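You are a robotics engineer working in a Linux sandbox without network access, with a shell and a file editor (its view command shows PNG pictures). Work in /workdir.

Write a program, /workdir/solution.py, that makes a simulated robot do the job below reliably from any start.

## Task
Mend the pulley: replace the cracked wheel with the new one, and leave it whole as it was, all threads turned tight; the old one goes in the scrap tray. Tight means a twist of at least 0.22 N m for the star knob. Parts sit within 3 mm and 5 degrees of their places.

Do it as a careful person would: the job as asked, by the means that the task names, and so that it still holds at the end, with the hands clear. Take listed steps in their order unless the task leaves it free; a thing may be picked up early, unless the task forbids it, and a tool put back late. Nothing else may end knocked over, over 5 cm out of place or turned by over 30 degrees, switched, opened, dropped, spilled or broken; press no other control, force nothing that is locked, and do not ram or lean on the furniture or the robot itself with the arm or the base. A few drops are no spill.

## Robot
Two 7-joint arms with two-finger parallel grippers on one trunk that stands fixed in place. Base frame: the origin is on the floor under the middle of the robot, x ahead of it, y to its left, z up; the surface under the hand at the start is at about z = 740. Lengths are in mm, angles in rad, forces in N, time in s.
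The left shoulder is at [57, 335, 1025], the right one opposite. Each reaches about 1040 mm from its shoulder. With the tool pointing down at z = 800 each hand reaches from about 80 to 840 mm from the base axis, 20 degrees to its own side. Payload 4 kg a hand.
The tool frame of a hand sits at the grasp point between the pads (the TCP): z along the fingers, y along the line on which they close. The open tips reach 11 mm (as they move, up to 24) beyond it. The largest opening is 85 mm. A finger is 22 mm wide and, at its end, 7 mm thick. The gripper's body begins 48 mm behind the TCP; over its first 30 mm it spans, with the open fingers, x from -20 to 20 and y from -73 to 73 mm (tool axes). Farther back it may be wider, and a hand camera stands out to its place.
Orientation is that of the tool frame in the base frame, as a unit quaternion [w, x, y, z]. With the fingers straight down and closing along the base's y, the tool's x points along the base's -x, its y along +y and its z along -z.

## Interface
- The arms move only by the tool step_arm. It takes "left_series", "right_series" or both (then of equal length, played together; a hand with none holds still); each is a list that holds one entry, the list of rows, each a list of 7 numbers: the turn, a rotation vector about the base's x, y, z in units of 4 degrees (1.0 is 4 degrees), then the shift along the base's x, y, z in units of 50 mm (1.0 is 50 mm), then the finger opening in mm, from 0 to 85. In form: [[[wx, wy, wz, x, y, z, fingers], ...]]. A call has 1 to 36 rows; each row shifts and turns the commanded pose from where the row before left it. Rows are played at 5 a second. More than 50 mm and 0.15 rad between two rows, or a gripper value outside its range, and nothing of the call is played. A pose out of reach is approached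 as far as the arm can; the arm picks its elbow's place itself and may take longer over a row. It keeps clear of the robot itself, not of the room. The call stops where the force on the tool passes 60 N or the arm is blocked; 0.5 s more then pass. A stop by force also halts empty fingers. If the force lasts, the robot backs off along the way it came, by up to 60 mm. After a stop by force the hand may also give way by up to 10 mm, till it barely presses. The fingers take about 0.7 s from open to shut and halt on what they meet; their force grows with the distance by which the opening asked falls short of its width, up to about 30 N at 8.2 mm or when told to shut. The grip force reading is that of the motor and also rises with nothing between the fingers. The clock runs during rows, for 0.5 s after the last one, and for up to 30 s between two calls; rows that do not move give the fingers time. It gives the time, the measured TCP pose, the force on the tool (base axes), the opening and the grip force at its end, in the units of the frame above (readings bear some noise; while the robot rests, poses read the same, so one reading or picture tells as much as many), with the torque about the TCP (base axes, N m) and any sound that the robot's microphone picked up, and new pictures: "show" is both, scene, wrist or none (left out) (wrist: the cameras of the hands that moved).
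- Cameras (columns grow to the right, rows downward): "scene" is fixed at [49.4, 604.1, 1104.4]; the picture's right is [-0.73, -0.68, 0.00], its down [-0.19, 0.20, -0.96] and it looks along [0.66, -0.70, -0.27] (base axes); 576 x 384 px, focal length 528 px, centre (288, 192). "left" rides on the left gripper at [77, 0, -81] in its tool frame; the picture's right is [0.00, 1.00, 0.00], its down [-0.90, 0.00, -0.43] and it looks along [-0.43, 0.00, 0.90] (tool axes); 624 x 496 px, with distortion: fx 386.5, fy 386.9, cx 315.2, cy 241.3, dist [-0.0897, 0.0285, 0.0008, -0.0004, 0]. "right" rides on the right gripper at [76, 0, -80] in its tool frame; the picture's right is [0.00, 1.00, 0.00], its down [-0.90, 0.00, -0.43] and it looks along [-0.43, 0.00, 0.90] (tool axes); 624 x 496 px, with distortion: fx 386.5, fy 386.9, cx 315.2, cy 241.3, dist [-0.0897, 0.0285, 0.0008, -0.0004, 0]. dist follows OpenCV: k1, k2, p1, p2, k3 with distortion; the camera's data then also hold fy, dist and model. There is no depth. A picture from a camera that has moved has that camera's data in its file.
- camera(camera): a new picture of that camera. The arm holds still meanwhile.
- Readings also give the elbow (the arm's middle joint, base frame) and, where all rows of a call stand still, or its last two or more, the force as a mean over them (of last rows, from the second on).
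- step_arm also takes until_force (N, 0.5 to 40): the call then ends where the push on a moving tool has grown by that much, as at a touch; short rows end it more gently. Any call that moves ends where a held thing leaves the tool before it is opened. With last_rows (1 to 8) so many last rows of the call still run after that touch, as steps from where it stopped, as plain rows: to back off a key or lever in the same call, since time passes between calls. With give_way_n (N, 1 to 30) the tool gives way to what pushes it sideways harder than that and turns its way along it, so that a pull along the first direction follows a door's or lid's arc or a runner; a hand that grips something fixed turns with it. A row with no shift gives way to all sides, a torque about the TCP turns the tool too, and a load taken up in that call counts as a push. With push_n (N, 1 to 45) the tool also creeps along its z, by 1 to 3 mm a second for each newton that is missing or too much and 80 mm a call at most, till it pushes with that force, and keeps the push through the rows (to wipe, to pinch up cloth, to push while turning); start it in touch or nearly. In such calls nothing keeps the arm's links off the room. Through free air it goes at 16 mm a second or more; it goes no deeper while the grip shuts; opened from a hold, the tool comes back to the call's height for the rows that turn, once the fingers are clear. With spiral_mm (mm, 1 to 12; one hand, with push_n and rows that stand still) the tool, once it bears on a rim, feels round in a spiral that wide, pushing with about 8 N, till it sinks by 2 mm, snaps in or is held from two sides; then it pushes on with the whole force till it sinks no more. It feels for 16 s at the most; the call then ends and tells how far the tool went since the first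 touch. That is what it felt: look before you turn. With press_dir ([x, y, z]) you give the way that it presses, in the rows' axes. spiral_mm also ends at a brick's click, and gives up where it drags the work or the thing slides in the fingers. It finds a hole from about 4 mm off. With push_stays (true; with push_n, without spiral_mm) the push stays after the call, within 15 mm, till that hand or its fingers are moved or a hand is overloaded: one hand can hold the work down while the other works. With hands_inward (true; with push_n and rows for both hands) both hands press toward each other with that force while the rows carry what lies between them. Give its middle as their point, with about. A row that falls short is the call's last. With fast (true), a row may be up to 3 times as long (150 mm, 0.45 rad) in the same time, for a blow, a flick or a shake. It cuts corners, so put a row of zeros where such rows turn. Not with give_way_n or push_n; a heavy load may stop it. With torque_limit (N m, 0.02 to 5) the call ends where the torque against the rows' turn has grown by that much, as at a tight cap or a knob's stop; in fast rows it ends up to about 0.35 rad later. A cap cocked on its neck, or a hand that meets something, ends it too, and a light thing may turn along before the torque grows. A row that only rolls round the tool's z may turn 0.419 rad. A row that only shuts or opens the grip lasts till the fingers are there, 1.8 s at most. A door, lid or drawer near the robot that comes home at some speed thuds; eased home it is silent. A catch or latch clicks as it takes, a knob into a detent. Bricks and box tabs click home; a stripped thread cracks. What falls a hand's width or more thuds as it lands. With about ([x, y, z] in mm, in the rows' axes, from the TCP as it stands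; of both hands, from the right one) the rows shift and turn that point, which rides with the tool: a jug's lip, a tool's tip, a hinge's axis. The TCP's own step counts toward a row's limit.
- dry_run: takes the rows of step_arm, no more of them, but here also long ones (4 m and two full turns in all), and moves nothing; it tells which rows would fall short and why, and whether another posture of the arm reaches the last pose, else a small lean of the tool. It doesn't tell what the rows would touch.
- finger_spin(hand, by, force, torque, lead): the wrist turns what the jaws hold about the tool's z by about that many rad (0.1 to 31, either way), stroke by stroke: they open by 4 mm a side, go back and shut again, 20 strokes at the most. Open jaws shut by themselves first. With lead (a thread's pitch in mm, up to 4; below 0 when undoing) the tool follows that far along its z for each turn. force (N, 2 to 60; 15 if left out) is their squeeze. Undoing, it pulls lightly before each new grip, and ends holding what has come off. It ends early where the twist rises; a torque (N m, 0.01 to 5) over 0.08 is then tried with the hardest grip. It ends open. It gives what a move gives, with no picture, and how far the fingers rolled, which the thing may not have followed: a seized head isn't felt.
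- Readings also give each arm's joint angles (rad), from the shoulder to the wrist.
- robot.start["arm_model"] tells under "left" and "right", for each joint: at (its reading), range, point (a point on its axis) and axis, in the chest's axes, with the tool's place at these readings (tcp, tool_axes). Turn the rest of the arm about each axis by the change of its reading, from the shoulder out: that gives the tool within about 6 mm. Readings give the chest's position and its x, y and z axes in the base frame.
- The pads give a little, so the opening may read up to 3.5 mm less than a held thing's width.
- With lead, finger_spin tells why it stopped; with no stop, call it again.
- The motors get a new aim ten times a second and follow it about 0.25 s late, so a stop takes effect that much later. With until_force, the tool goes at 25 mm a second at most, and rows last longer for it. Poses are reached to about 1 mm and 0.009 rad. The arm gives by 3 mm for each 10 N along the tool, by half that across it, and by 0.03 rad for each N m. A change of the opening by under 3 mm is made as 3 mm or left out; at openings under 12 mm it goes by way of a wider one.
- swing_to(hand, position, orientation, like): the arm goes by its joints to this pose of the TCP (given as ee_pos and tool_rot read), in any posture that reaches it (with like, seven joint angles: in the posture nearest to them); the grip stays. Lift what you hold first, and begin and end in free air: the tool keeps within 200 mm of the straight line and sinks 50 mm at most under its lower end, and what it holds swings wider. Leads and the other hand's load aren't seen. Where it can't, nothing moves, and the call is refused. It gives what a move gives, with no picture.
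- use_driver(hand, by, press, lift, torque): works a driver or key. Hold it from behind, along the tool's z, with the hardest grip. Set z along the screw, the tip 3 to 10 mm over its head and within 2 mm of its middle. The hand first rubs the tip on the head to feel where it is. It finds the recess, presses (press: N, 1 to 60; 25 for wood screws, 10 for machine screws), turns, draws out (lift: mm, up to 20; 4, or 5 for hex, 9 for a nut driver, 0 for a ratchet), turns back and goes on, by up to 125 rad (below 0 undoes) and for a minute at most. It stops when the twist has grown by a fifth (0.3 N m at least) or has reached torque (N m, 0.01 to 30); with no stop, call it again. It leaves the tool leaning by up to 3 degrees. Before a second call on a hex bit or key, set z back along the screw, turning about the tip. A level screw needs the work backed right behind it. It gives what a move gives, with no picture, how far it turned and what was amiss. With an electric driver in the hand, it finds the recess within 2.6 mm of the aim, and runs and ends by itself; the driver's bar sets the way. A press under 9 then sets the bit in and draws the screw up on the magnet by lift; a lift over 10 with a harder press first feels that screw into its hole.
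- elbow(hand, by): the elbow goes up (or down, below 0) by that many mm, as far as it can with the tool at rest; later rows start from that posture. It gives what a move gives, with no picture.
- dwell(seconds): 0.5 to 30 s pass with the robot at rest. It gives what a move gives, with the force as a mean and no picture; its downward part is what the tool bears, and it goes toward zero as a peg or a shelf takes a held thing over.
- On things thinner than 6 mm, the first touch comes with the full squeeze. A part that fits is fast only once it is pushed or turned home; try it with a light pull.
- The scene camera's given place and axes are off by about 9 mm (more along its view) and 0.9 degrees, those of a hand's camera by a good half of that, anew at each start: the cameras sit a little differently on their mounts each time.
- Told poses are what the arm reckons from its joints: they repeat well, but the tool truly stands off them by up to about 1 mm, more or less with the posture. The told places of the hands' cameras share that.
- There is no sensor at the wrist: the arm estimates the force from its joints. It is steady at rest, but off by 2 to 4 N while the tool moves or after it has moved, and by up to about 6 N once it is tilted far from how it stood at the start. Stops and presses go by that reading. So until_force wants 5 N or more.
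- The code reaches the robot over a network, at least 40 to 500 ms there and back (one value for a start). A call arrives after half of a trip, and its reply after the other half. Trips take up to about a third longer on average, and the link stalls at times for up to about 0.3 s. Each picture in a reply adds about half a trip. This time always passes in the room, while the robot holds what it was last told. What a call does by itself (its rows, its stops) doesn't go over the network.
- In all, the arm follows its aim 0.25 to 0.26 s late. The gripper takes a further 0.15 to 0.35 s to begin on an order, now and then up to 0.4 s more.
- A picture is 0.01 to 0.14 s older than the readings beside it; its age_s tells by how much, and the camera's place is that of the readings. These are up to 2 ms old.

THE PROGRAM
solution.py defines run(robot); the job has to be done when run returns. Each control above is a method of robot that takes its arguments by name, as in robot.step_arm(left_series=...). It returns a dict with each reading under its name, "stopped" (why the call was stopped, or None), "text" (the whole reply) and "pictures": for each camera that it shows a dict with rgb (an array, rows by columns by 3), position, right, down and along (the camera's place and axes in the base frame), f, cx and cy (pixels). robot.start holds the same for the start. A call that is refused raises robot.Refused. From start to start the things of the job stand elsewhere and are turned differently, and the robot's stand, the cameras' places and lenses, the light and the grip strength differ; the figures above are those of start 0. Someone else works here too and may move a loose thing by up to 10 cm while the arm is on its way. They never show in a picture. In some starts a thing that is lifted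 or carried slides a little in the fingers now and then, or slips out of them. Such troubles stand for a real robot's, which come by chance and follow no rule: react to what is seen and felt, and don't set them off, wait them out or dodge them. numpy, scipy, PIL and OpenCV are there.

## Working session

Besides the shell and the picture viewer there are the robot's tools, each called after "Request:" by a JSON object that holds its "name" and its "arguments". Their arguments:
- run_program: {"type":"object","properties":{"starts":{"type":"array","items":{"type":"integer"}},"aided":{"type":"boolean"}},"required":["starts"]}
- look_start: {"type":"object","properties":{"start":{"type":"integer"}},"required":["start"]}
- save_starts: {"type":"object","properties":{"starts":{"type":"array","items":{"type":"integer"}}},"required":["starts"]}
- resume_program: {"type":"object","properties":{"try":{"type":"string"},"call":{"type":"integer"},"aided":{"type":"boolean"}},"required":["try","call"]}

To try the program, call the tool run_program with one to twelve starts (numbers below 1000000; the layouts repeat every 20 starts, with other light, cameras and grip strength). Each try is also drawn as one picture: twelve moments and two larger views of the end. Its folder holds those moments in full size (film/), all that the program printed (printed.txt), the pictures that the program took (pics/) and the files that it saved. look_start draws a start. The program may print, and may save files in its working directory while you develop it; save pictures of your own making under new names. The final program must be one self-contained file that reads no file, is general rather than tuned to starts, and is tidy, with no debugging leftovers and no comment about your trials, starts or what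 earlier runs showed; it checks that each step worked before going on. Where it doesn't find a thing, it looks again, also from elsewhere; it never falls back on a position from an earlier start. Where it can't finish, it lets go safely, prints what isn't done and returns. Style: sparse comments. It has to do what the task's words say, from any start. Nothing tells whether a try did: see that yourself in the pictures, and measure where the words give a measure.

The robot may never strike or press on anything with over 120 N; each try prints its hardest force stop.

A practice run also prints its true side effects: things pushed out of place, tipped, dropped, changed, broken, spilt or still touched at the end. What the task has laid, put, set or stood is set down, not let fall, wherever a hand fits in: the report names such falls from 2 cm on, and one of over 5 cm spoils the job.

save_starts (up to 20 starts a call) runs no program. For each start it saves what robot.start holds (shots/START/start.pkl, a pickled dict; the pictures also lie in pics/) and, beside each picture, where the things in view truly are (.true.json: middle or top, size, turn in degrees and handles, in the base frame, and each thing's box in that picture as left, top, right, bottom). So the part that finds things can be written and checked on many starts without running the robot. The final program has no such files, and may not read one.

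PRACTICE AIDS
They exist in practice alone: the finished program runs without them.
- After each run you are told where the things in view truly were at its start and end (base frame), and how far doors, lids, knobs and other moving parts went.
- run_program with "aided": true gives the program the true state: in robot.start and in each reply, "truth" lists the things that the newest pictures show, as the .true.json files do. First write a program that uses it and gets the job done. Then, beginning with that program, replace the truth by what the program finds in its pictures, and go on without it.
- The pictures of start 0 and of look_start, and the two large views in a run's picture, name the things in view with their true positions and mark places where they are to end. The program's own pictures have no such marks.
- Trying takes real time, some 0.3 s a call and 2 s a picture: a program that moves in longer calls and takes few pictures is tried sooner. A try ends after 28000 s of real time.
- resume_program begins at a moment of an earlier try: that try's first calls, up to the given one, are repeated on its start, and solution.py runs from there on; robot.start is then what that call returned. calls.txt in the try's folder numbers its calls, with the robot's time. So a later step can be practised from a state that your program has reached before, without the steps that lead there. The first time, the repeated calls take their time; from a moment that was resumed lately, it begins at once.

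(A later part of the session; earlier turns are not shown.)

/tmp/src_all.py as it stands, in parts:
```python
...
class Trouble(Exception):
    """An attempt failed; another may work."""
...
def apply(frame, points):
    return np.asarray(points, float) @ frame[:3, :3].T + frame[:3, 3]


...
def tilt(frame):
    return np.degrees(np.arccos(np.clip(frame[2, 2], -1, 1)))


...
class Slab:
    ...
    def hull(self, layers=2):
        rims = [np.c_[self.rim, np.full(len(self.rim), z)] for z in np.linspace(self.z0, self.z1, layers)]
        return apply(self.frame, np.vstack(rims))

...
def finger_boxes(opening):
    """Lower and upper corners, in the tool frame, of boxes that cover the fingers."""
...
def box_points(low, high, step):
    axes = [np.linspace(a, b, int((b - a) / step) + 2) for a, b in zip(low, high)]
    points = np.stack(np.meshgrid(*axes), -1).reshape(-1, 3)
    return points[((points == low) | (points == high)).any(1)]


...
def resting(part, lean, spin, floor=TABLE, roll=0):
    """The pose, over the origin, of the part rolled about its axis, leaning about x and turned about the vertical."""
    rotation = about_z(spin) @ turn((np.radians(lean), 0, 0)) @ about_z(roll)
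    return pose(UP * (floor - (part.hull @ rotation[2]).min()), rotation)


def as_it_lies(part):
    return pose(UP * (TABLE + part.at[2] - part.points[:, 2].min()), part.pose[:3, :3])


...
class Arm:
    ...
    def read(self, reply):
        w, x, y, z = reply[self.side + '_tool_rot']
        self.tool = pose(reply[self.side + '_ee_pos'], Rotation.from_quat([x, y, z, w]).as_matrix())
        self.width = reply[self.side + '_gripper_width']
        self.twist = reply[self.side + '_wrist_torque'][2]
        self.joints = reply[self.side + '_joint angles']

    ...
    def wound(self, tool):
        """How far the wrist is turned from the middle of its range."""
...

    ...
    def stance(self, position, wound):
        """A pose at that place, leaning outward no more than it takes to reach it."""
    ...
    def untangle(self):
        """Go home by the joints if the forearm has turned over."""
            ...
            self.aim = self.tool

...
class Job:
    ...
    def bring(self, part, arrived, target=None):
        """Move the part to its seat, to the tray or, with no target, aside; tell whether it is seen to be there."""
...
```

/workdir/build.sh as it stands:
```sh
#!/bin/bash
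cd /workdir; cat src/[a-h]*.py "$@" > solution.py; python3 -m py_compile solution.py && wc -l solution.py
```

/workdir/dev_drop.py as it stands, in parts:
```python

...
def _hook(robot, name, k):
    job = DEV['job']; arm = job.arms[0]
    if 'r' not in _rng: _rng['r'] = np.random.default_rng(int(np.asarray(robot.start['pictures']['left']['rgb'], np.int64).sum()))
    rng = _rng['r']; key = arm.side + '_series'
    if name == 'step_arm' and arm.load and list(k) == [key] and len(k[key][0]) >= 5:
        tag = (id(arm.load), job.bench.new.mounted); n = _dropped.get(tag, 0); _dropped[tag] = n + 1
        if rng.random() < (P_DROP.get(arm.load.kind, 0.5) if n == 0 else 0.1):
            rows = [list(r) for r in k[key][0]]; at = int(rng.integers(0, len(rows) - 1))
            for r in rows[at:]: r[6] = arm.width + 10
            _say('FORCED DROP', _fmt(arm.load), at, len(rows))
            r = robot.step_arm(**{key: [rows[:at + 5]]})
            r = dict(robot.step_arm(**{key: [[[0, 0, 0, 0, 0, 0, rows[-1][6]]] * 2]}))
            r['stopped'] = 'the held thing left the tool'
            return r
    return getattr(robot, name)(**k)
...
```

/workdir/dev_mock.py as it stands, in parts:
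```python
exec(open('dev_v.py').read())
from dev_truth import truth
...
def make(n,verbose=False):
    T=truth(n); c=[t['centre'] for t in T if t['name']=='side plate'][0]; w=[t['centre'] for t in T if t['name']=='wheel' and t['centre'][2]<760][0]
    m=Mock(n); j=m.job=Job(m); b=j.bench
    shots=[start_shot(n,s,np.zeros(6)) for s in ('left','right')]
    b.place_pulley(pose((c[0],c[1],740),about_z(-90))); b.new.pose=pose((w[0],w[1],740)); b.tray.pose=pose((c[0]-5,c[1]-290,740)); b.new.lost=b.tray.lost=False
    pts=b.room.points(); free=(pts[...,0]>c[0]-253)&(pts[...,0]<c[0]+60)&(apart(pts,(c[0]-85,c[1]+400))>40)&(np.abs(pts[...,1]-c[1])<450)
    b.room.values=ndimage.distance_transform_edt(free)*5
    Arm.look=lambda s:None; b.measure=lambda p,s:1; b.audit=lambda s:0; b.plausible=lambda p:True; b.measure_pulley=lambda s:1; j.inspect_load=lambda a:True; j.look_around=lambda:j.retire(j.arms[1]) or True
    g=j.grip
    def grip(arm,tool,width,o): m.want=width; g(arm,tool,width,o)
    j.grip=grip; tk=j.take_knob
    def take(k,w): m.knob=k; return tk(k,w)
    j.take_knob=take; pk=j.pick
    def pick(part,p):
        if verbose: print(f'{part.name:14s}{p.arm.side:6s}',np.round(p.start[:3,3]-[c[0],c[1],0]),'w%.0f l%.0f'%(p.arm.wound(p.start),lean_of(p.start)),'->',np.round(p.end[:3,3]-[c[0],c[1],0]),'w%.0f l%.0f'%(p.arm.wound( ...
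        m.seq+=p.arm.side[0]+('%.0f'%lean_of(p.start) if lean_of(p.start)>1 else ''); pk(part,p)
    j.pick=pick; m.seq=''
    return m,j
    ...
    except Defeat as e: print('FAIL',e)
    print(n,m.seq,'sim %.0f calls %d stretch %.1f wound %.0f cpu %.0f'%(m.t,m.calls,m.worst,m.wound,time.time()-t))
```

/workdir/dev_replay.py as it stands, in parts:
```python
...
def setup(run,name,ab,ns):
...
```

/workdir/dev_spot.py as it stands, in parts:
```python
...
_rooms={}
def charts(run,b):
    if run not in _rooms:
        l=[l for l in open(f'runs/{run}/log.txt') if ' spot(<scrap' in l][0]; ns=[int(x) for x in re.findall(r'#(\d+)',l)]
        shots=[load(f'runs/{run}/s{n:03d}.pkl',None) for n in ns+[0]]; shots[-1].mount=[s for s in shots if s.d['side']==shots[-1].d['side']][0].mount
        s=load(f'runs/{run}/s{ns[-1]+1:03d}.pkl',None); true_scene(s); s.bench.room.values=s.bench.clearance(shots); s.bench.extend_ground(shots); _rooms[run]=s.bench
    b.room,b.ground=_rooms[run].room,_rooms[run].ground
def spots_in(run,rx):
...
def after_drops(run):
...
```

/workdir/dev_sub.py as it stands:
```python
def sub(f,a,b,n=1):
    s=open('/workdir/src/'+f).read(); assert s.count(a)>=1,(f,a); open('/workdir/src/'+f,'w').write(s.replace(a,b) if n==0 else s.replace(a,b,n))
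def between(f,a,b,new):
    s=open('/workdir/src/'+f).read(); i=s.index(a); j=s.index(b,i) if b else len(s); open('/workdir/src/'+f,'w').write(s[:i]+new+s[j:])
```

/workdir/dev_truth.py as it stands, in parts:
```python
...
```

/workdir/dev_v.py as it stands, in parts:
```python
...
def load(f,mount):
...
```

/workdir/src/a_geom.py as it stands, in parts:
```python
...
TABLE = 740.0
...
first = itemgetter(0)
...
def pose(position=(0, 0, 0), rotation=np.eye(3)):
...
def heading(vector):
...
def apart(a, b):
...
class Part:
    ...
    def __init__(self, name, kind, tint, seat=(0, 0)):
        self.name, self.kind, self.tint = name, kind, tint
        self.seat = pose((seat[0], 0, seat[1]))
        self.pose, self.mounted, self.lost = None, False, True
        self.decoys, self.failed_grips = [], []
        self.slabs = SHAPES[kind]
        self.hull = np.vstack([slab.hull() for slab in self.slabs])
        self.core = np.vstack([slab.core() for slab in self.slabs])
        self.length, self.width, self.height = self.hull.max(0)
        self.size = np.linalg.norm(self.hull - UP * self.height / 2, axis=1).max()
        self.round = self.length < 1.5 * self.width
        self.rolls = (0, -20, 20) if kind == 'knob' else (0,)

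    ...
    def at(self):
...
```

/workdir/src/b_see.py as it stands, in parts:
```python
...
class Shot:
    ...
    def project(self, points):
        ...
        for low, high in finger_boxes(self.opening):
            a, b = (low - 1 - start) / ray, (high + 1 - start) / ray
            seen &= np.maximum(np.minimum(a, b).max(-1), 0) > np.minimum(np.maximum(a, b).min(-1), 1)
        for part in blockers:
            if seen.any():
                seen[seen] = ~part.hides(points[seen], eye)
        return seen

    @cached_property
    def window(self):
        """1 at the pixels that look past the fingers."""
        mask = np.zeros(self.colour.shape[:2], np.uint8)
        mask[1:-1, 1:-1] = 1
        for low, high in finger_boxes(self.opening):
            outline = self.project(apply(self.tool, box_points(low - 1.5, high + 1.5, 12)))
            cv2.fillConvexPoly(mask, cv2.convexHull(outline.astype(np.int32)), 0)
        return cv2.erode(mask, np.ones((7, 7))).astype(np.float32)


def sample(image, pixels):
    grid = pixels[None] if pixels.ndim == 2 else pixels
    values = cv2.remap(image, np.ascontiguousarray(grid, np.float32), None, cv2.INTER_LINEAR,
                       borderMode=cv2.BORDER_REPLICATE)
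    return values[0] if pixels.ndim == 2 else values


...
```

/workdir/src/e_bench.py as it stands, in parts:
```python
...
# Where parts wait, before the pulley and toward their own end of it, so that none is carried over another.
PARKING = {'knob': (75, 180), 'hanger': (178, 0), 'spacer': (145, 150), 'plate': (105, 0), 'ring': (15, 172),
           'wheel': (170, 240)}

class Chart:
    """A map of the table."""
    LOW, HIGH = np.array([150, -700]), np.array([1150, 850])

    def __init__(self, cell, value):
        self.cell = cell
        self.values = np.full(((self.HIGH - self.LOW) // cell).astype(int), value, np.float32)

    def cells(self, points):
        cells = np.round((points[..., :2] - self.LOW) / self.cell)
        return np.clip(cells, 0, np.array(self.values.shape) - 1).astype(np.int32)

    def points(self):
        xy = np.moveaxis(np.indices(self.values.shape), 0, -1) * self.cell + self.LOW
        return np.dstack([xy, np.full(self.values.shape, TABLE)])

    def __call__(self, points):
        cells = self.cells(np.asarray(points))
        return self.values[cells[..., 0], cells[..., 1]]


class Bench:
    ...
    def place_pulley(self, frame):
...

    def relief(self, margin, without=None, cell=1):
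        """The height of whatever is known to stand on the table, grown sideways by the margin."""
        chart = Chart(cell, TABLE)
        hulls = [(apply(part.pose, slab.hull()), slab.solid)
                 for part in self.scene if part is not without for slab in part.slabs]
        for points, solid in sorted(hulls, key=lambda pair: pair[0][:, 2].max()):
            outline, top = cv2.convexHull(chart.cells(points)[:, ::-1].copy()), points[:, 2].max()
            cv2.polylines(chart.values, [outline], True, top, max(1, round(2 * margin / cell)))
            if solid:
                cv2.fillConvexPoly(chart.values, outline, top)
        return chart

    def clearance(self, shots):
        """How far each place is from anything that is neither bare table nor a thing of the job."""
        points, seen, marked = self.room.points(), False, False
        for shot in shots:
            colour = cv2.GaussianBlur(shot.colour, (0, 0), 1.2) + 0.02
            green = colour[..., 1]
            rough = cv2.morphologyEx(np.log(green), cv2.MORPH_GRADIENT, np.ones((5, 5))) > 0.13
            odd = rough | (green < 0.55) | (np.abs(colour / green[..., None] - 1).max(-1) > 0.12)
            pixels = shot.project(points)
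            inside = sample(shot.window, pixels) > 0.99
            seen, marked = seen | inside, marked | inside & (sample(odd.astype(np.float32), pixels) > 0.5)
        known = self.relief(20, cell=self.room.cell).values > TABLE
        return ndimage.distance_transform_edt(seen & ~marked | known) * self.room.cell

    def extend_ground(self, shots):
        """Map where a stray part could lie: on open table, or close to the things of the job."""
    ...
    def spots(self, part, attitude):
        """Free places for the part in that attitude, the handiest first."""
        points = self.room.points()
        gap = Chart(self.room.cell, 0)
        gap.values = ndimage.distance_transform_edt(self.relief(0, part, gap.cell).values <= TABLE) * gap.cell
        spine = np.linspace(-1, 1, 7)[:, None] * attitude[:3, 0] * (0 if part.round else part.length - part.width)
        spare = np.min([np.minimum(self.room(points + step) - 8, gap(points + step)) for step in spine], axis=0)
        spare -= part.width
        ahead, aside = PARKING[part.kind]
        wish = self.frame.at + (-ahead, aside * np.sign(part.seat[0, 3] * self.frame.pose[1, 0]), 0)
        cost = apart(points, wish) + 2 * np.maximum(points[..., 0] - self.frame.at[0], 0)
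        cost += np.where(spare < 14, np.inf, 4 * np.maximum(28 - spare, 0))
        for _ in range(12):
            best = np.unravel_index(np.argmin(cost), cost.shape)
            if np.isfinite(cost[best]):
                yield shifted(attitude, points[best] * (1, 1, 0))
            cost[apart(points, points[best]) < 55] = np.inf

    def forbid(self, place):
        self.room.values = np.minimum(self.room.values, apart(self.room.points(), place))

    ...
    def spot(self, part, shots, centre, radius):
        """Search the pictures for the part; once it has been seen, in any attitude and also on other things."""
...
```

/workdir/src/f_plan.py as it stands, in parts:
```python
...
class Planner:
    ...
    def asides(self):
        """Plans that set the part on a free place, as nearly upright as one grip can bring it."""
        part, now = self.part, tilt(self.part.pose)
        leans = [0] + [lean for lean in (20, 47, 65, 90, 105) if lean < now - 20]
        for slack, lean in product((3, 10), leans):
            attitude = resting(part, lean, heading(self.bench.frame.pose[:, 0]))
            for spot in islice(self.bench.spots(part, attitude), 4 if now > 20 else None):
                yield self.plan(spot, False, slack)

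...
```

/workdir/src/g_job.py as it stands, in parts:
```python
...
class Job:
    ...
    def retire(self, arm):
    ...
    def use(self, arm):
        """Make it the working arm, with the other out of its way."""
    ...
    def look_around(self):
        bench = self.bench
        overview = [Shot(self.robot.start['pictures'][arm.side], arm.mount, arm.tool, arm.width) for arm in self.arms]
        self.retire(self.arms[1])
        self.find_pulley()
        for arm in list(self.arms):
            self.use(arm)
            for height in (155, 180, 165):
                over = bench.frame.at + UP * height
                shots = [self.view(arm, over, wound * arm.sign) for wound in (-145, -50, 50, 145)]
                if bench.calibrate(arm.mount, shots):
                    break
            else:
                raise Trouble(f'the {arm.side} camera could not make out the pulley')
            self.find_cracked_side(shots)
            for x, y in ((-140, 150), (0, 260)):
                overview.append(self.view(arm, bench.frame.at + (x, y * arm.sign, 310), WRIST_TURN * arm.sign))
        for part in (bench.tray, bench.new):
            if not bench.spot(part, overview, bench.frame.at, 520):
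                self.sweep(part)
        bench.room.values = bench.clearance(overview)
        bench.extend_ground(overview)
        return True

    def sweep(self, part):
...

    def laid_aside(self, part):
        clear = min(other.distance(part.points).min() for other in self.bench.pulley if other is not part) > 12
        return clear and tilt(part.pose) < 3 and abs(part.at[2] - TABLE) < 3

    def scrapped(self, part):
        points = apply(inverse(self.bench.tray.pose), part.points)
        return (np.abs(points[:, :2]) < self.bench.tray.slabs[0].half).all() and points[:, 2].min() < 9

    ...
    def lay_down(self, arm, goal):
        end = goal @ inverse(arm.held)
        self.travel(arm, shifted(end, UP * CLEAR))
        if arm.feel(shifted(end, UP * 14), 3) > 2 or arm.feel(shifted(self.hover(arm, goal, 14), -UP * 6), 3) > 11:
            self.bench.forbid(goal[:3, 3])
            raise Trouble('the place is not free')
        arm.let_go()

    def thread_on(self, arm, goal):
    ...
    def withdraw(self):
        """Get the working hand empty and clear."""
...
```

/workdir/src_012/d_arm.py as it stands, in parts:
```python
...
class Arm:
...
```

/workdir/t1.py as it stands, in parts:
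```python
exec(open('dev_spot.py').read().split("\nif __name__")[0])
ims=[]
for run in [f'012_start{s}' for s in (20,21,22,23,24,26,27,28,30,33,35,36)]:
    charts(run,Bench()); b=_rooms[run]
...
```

View /workdir/view/a.png

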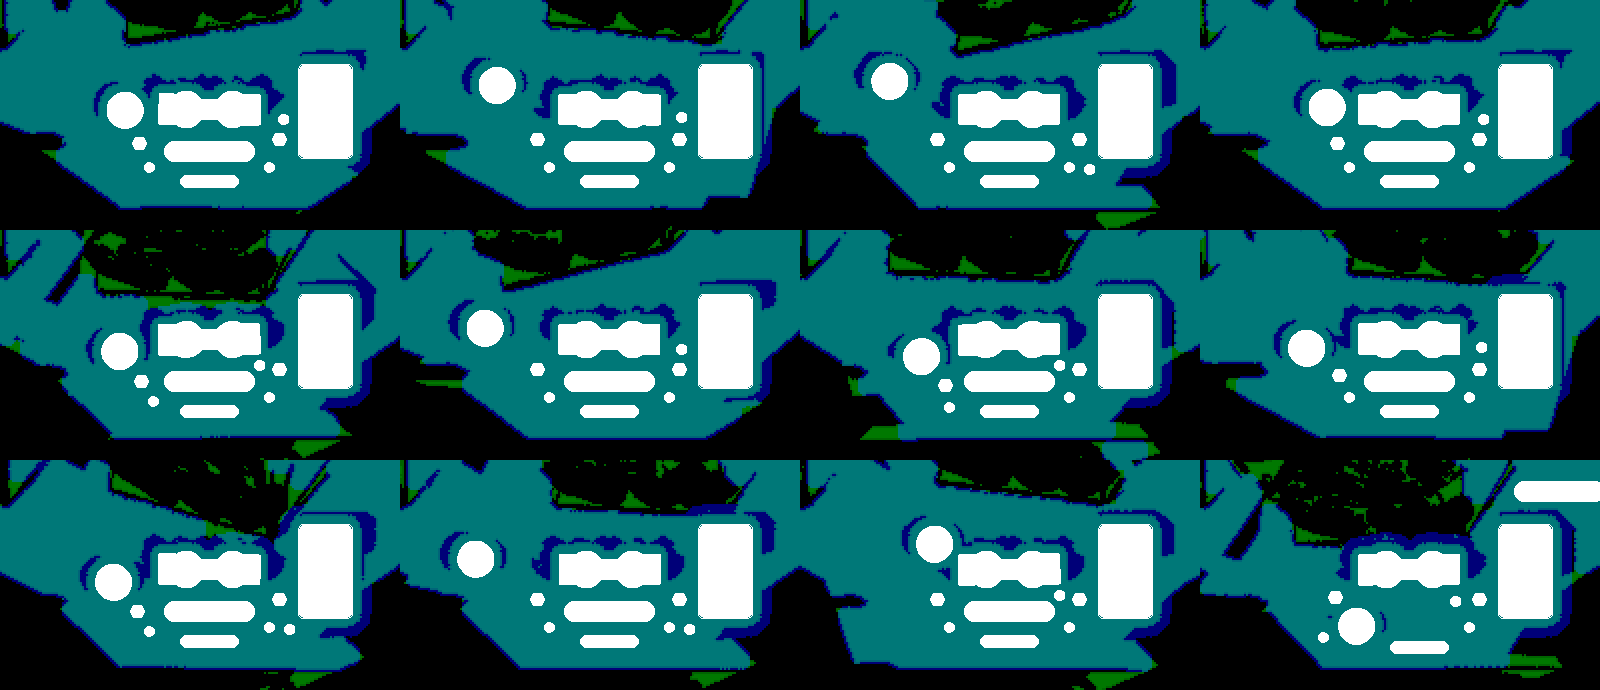

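```bash
cd /workdir && python3 - <<'E'
exec(open('/workdir/dev_sub.py').read())
between('e_bench.py',"PARKING = {","\n\n\nclass Chart","PARKING = {'plate': (105, 0), 'hanger': (178, 0), 'knob': (75, 180), 'spacer': (145, 150), 'ring': (10, 172)}")
between('e_bench.py',"        ahead, aside = PARKING","        cost += np.where","        cost = apart(points, part.berth) + 2 * np.maximum(points[..., 0] - self.frame.at[0], 0)\n")
sub('e_bench.py','''    def forbid(''','''    def allot_berths(self):
        """Choose where each part is to wait, the long ones first."""
        self.old.berth = self.new.berth = self.frame.at + (-40, 220, 0)
        for part in (self.plate, self.hanger, *self.knobs, *self.spacers, self.rings[0]):
            ahead, aside = PARKING[part.kind]
            part.berth = self.frame.at + (-ahead, aside * np.sign(part.at[1] - self.frame.at[1]), 0)
            part.pose = next(self.spots(part, as_it_lies(part)), part.pose)
            part.berth = part.at
        self.place_pulley(self.frame.pose)

    def forbid(''')
sub('a_geom.py',"self.pose, self.mounted, self.lost = None, False, True","self.pose, self.berth, self.mounted, self.lost = None, None, False, True")
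sub('e_bench.py',"        known = self.relief(20, cell=self.room.cell).values > TABLE\n","        known = self.relief(35, cell=self.room.cell).values > TABLE\n        known |= self.relief(55, cell=self.room.cell).values > TABLE + 50\n")
sub('g_job.py',"        bench.extend_ground(overview)\n","        bench.extend_ground(overview)\n        bench.allot_berths()\n")
sub('g_job.py',"for x, y in ((-140, 150), (0, 260)):","for x, y in ((-150, 100), (-150, 280), (0, 280)):")
sub('f_plan.py','''        for slack, lean in product((3, 10), leans):
            attitude = resting(part, lean, heading(self.bench.frame.pose[:, 0]))''','''        for slack, lean, spin in product((3, 10), leans, [0] if part.round else [0, 90]):
            attitude = resting(part, lean, heading(self.bench.frame.pose[:, 0]) + spin)''')
s=open('dev_mock.py').read().replace("    Arm.look=lambda","    b.allot_berths(); Arm.look=lambda"); open('dev_mock.py','w').write(s)
s=open('dev_spot.py').read().replace("s.bench.extend_ground(shots)","s.bench.extend_ground(shots); s.bench.allot_berths()").replace("    b.room,b.ground=","    for p,q in zip(b.parts,_rooms[run].parts): p.berth=q.berth\n    b.room,b.ground="); open('dev_spot.py','w').write(s)
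E
python3 t1.py
```

```text
(no output)
```

View /workdir/view/a.png

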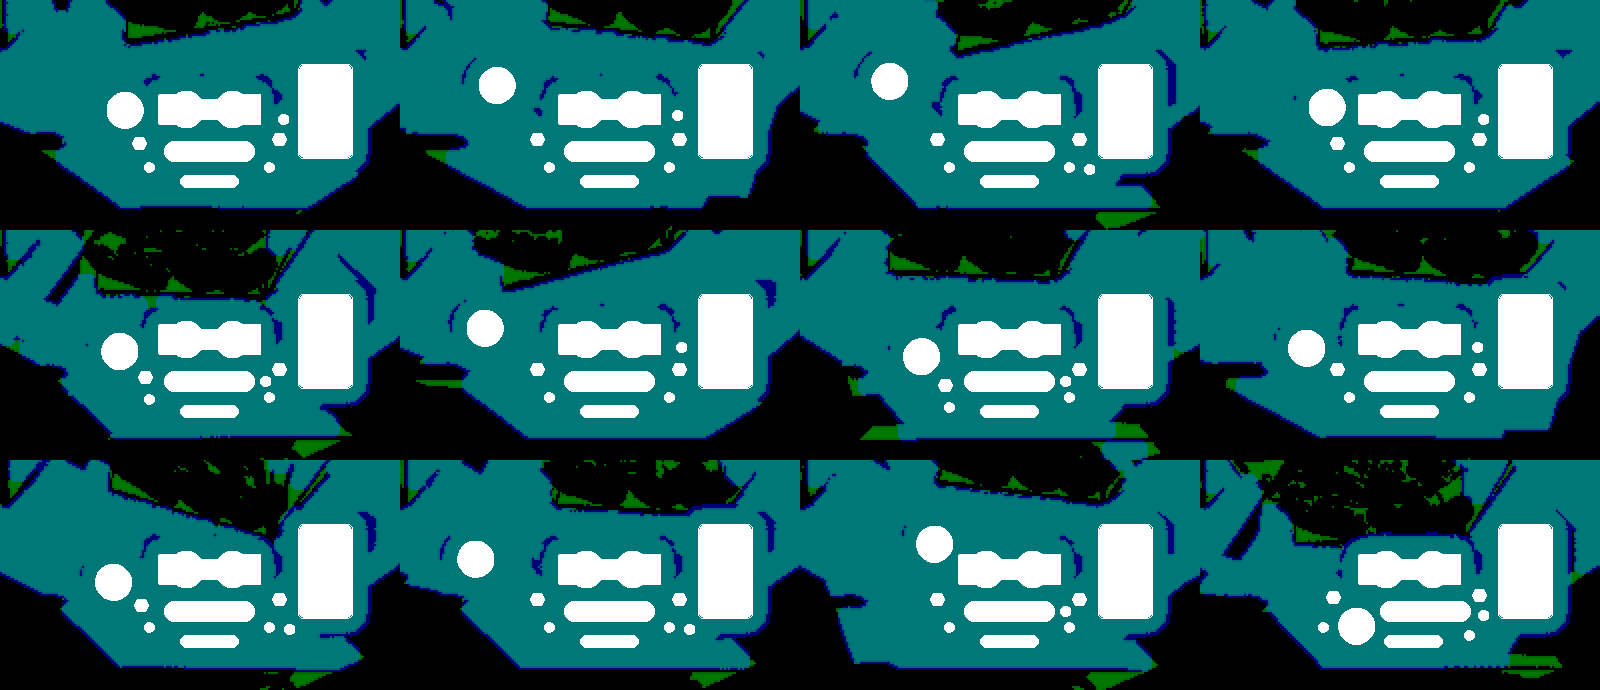

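```bash
cd /workdir && python3 - <<'E'
exec(open('/workdir/dev_sub.py').read())
sub('e_bench.py',"        known = self.relief(35, cell=self.room.cell).values > TABLE\n        known |= self.relief(55, cell=self.room.cell).values > TABLE + 50\n","        known = self.relief(25, cell=self.room.cell).values > TABLE\n")
sub('e_bench.py','''            pixels = shot.project(points)
            inside = sample(shot.window, pixels) > 0.99
''','''            pixels = shot.project(points)
            inside = sample(shot.window * shot.past([hull for hull, _ in self.hulls()], 8), pixels) > 0.99
''')
sub('e_bench.py','''    def relief(self''','''    def hulls(self, without=None):
        return [(apply(part.pose, slab.hull()), slab.solid)
                for part in self.scene if part is not without for slab in part.slabs]

    def relief(self''')
sub('e_bench.py','''        hulls = [(apply(part.pose, slab.hull()), slab.solid)
                 for part in self.scene if part is not without for slab in part.slabs]
        for points, solid in sorted(hulls, key''','''        for points, solid in sorted(self.hulls(without), key''')
between('b_see.py','''    @cached_property
    def window''','def sample(','''    def past(self, bodies, margin):
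        """1 at the pixels that look past the bodies, each given by points on it."""
        mask = np.zeros(self.colour.shape[:2], np.float32)
        mask[1:-1, 1:-1] = 1
        for points in bodies:
            cv2.fillConvexPoly(mask, cv2.convexHull(self.project(points).astype(np.int32)), 0)
        return cv2.erode(mask, np.ones((2 * margin + 1,) * 2))

    @cached_property
    def window(self):
        fingers = [box_points(low - 1.5, high + 1.5, 12) for low, high in finger_boxes(self.opening)]
        return self.past([apply(self.tool, points) for points in fingers], 3)


''')
E
python3 t1.py
cat > t2.py <<'E'
exec(open('dev_spot.py').read().split("\nif __name__")[0])
exec(open('dev_mock.py').read().split("\nif __name__")[0].replace("exec(open('dev_v.py').read())",""))
for s,name in ((20,'knob'),(23,'knob'),(27,'plate'),(28,'hanger'),(30,'plate'),(33,'spacer'),(35,'hanger'),(24,'new wheel'),(36,'hanger')):
    run=f'012_start{s}'
    nm,ab,ns,c,r,_=[d for d in after_drops(run) if name in d[0]][-1]
    b,p,shots,tp=setup(run,nm,ab,ns); charts(run,b); b.spot(p,shots,c,r)
    m,j=make(s%20,True); b2=j.bench
    for q,q2 in zip(b.parts,b2.parts): q2.pose,q2.lost,q2.mounted,q2.berth=q.pose,q.lost,q.mounted,q.berth
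    b2.room=b.room; p=b2.parts[b.parts.index(p)]; t=time.time(); print('==',run,p.name,p.at-b.frame.at,tilt(p.pose))
    try:
        for _ in range(6):
            if j.bring(p,j.laid_aside): break
    except Trouble as e: print('FAIL',e)
    print('cpu %.0f'%(time.time()-t))
E
python3 t2.py
```

```text
== 012_start20 star knob [-70.67 -59.83   6.43] 45.679626418815616
star knob     left   [-77. -79. 774.] w-105 l41 -> [ -73. -171.  774.] w-96 l6 tilt 46>0 False t5
cpu 0
== 012_start23 star knob [-128.3   126.85   16.54] 87.88048548783743
star knob     left   [-152.  130.  769.] w6 l28 -> [-84. 183. 770.] w82 l40 tilt 88>20 False t7
star knob     left   [-87. 173. 773.] w83 l8 -> [-85. 183. 771.] w97 l12 tilt 20>0 False t33
cpu 1
== 012_start27 side plate [-68.72 -38.24  -1.35] 0.0
side plate    left   [-67. -38. 769.] w-141 l9 -> [-167. -125.  770.] w-128 l9 tilt 0>0 False t5
cpu 0
== 012_start28 hanger [-80.2   -2.92  15.08] 105.86586016275369
hanger        left   [-86.  -4. 787.] w-61 l0 -> [-186.   -2.  788.] w-57 l0 tilt 106>106 False t5
hanger        left   [-214.   -7.  764.] w37 l52 -> [-174.   -0.  780.] w22 l34 tilt 106>20 False t29
hanger        left   [-191.    0.  776.] w-67 l20 -> [-180.    0.  773.] w-68 l0 tilt 20>0 False t57
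cpu 2
== 012_start30 side plate [-61.86  63.05  14.56] 39.8896799908265
side plate    right  [-82.  65. 782.] w-49 l52 -> [-198.  -45.  773.] w-44 l12 tilt 40>0 False t13
cpu 0
== 012_start33 spacer [-88.98  48.86  14.83] 89.7294984311769
spacer        left   [-85.  50. 769.] w-10 l0 -> [-142.  147.  766.] w-63 l0 tilt 90>90 False t6
spacer        left   [-137.  143.  771.] w-19 l18 -> [-145.  165.  763.] w-72 l52 tilt 90>20 False t30
spacer        left   [-145.  146.  769.] w-70 l8 -> [-145.  154.  765.] w-71 l12 tilt 20>0 False t56
cpu 2
== 012_start35 hanger [-56.08  -7.83  15.26] 99.70019951104106
hanger        right  [-54.   7. 785.] w70 l0 -> [-177.   15.  786.] w63 l0 tilt 100>100 False t11
hanger        left   [-151.    3.  768.] w-138 l28 -> [-188.   -0.  782.] w38 l25 tilt 100>47 False t41
hanger        left   [-207.   -0.  779.] w39 l41 -> [-182.   -0.  779.] w-143 l6 tilt 47>0 False t68
cpu 2
== 012_start24 new wheel [-33.7  -16.26  15.67] 20.656801929860944
new wheel     left   [-41. -30. 802.] w-87 l21 -> [-34. 236. 789.] w-128 l0 tilt 21>0 False t5
cpu 0
== 012_start36 hanger [-85.68 -27.34  16.05] 14.270380766988584
hanger        left   [-82. -34. 788.] w-44 l9 -> [-185.   -9.  773.] w-45 l6 tilt 14>0 False t5
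cpu 0
```

View /workdir/view/a.png

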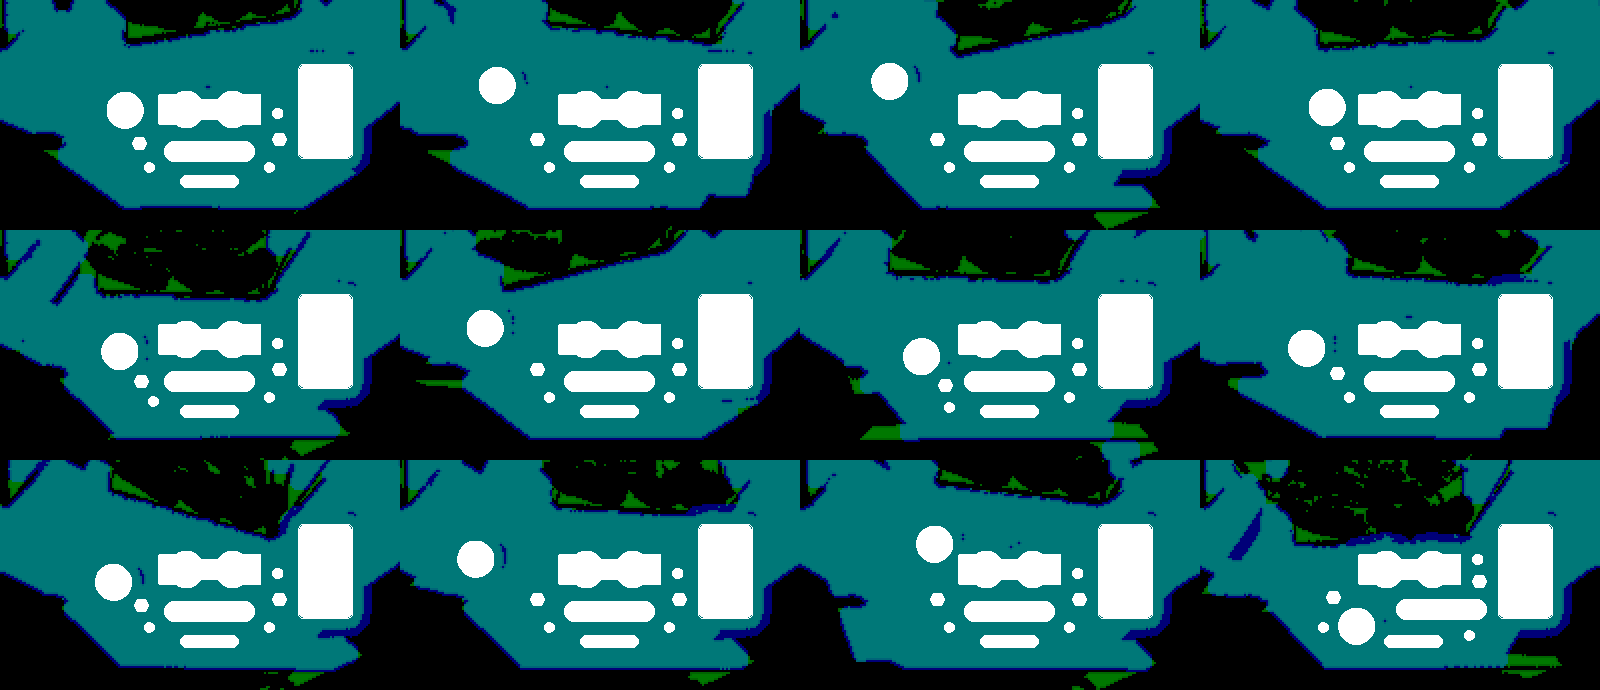

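```bash
cd /workdir && python3 - <<'E'
exec(open('/workdir/dev_sub.py').read())
between('g_job.py','    def laid_aside','    def scrapped','''    def laid_aside(self, part):
        return apart(part.at, part.berth) < 30 and tilt(part.pose) < 3 and abs(part.at[2] - TABLE) < 3

''')
sub('g_job.py','''            raise Trouble('the place is not free')
''','''            raise Trouble('the place is not free')
        arm.load.berth = goal[:3, 3]
''')
sub('g_job.py',"points[:, 2].min() < 9","points[:, 2].min() < 20")
E
cat > exp.py <<'E'

def run(robot):
    job = Job(robot)
    for arm in list(job.arms):
        job.use(arm)
        tool = arm.stance((490, 220 * arm.sign, 930), 100)
        x, y, z, w = Rotation.from_matrix(tool[:3, :3]).as_quat().tolist()
        arm.ask('swing_to', hand=arm.side, position=list(tool[:3, 3]), orientation=[w, x, y, z], like=[-0.309, 0.6, -0.874, 1.669, -2.634, -1.112, 0.323])
        arm.aim = arm.tool
        print(arm.joints)
        arm.untangle()
        print(arm.joints, arm.tool[:3, 3], arm.wound(arm.tool))
        job.withdraw(); job.retire(arm)
        print(arm.joints)
    open('nofile').read()
E
./build.sh exp.py
```

```text
1590 solution.py
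```

Request:
{"name": "run_program", "arguments": {"starts": [0], "aided": true}}

```text
start 0: the program crashed; ended at 40 s after 9 calls; force stops 0; side effects: none; picture: runs/013_start0/film.png
truly, at the start (base frame, mm): side plate middle [645.0, 90.0, 796.0], turned -90.0 degrees; hanger middle [645.0, 90.0, 824.0], turned -90.0 degrees; wheel middle [645.0, 148.0, 764.0], turned -90.0 degrees; spacer middle [645.0, 148.0, 798.0], turned -90.0 degrees; wheel middle [643.0, 301.0, 756.0], turned -154.0 degrees; spacer middle [645.0, 32.0, 798.0], turned -90.0 degrees; star knob middle [645.0, 148.0, 819.0], turned -90.0 degrees; star knob middle [645.0, 32.0, 819.0], turned -90.0 degrees; cracked wheel middle [645.0, 32.0, 764.0], turned -90.0 degrees; scrap tray top [640.0, -200.0, 744.0], turned -90.0 degrees; scrap tray middle [640.0, -200.0, 757.0], turned -90.0 degrees; pulley frame middle [645.0, 90.0, 780.0], turned -90.0 degrees; locking comb middle [560.0, 545.0, 763.0], turned 0.0 degrees
truly, at the end (base frame, mm): side plate middle [645.0, 90.0, 796.0], turned -90.0 degrees; hanger middle [645.0, 90.0, 824.0], turned -90.0 degrees; wheel middle [645.0, 148.0, 764.0], turned -90.0 degrees; spacer middle [645.0, 148.0, 798.0], turned -90.0 degrees; wheel middle [643.0, 301.0, 756.0], turned -154.0 degrees; spacer middle [645.0, 32.0, 798.0], turned -90.0 degrees; star knob middle [645.0, 148.0, 819.0], turned -90.0 degrees; star knob middle [645.0, 32.0, 819.0], turned -90.0 degrees; cracked wheel middle [645.0, 32.0, 764.0], turned -90.0 degrees; locking comb middle [560.0, 545.0, 763.0], turned 0.0 degrees; scrap tray middle [640.0, -200.0, 757.0], turned -90.0 degrees
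[-0.396, 0.672, -1.056, 1.674, -2.515, -1.171, 0.822]
[-0.89, 0.234, -1.011, 1.717, 0.201, 1.304, -0.22] [ 409.8  350.  1044.4] 0.18161725895629388
[-0.885, 0.232, -1.011, 1.716, 0.208, 1.307, -0.218]
[0.738, 0.503, 0.726, 1.709, -0.372, 1.079, 2.103]
[0.738, 0.503, 0.726, 1.709, -0.372, 1.079, 2.103] [ 489.7 -219.9  930. ] 100.04306472488275
[1.098, 0.337, 1.531, 1.77, -0.342, 1.365, 0.445]
Traceback (most recent call last):
  File "solution.py", line 1590, in run
    open('nofile').read()
    ~~~~^^^^^^^^^^
FileNotFoundError: [Errno 2] No such file or directory: 'nofile'
```

```bash
cd /workdir && sed -i 's/rows\[:at + 5\]/rows[:at + 2]/; s/^P_DROP = .*/P_DROP = dict(knob=0.35, hanger=0.5, spacer=0.3, ring=0.4, plate=0.45, wheel=0.6)/' dev_drop.py && python3 dev_mock.py q 1 7 11 15 16 17 && ./build.sh dev_log.py dev_drop.py && rm -rf runs/00[2-9]_*/pics runs/01[0-2]_*/pics && df -h . | tail -1
```

```text
1 lllllll3r9ll3llllll sim 813 calls 394 stretch 733.1 wound 150 cpu 5
7 llllllrrlrrrrrrr sim 801 calls 394 stretch 723.6 wound 142 cpu 5
11 lllllll3r9l18ll3llllll sim 843 calls 409 stretch 733.0 wound 150 cpu 6
15 rlrlrrrrl9rrrlrlr sim 858 calls 402 stretch 729.3 wound 153 cpu 5
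16 lllllllrllllllll sim 811 calls 394 stretch 687.9 wound 144 cpu 5
17 rlllrlrrl3rlrlllr sim 855 calls 402 stretch 726.7 wound 149 cpu 5
1689 solution.py
/dev/vda        252G  3.4G   78G   5% /
```

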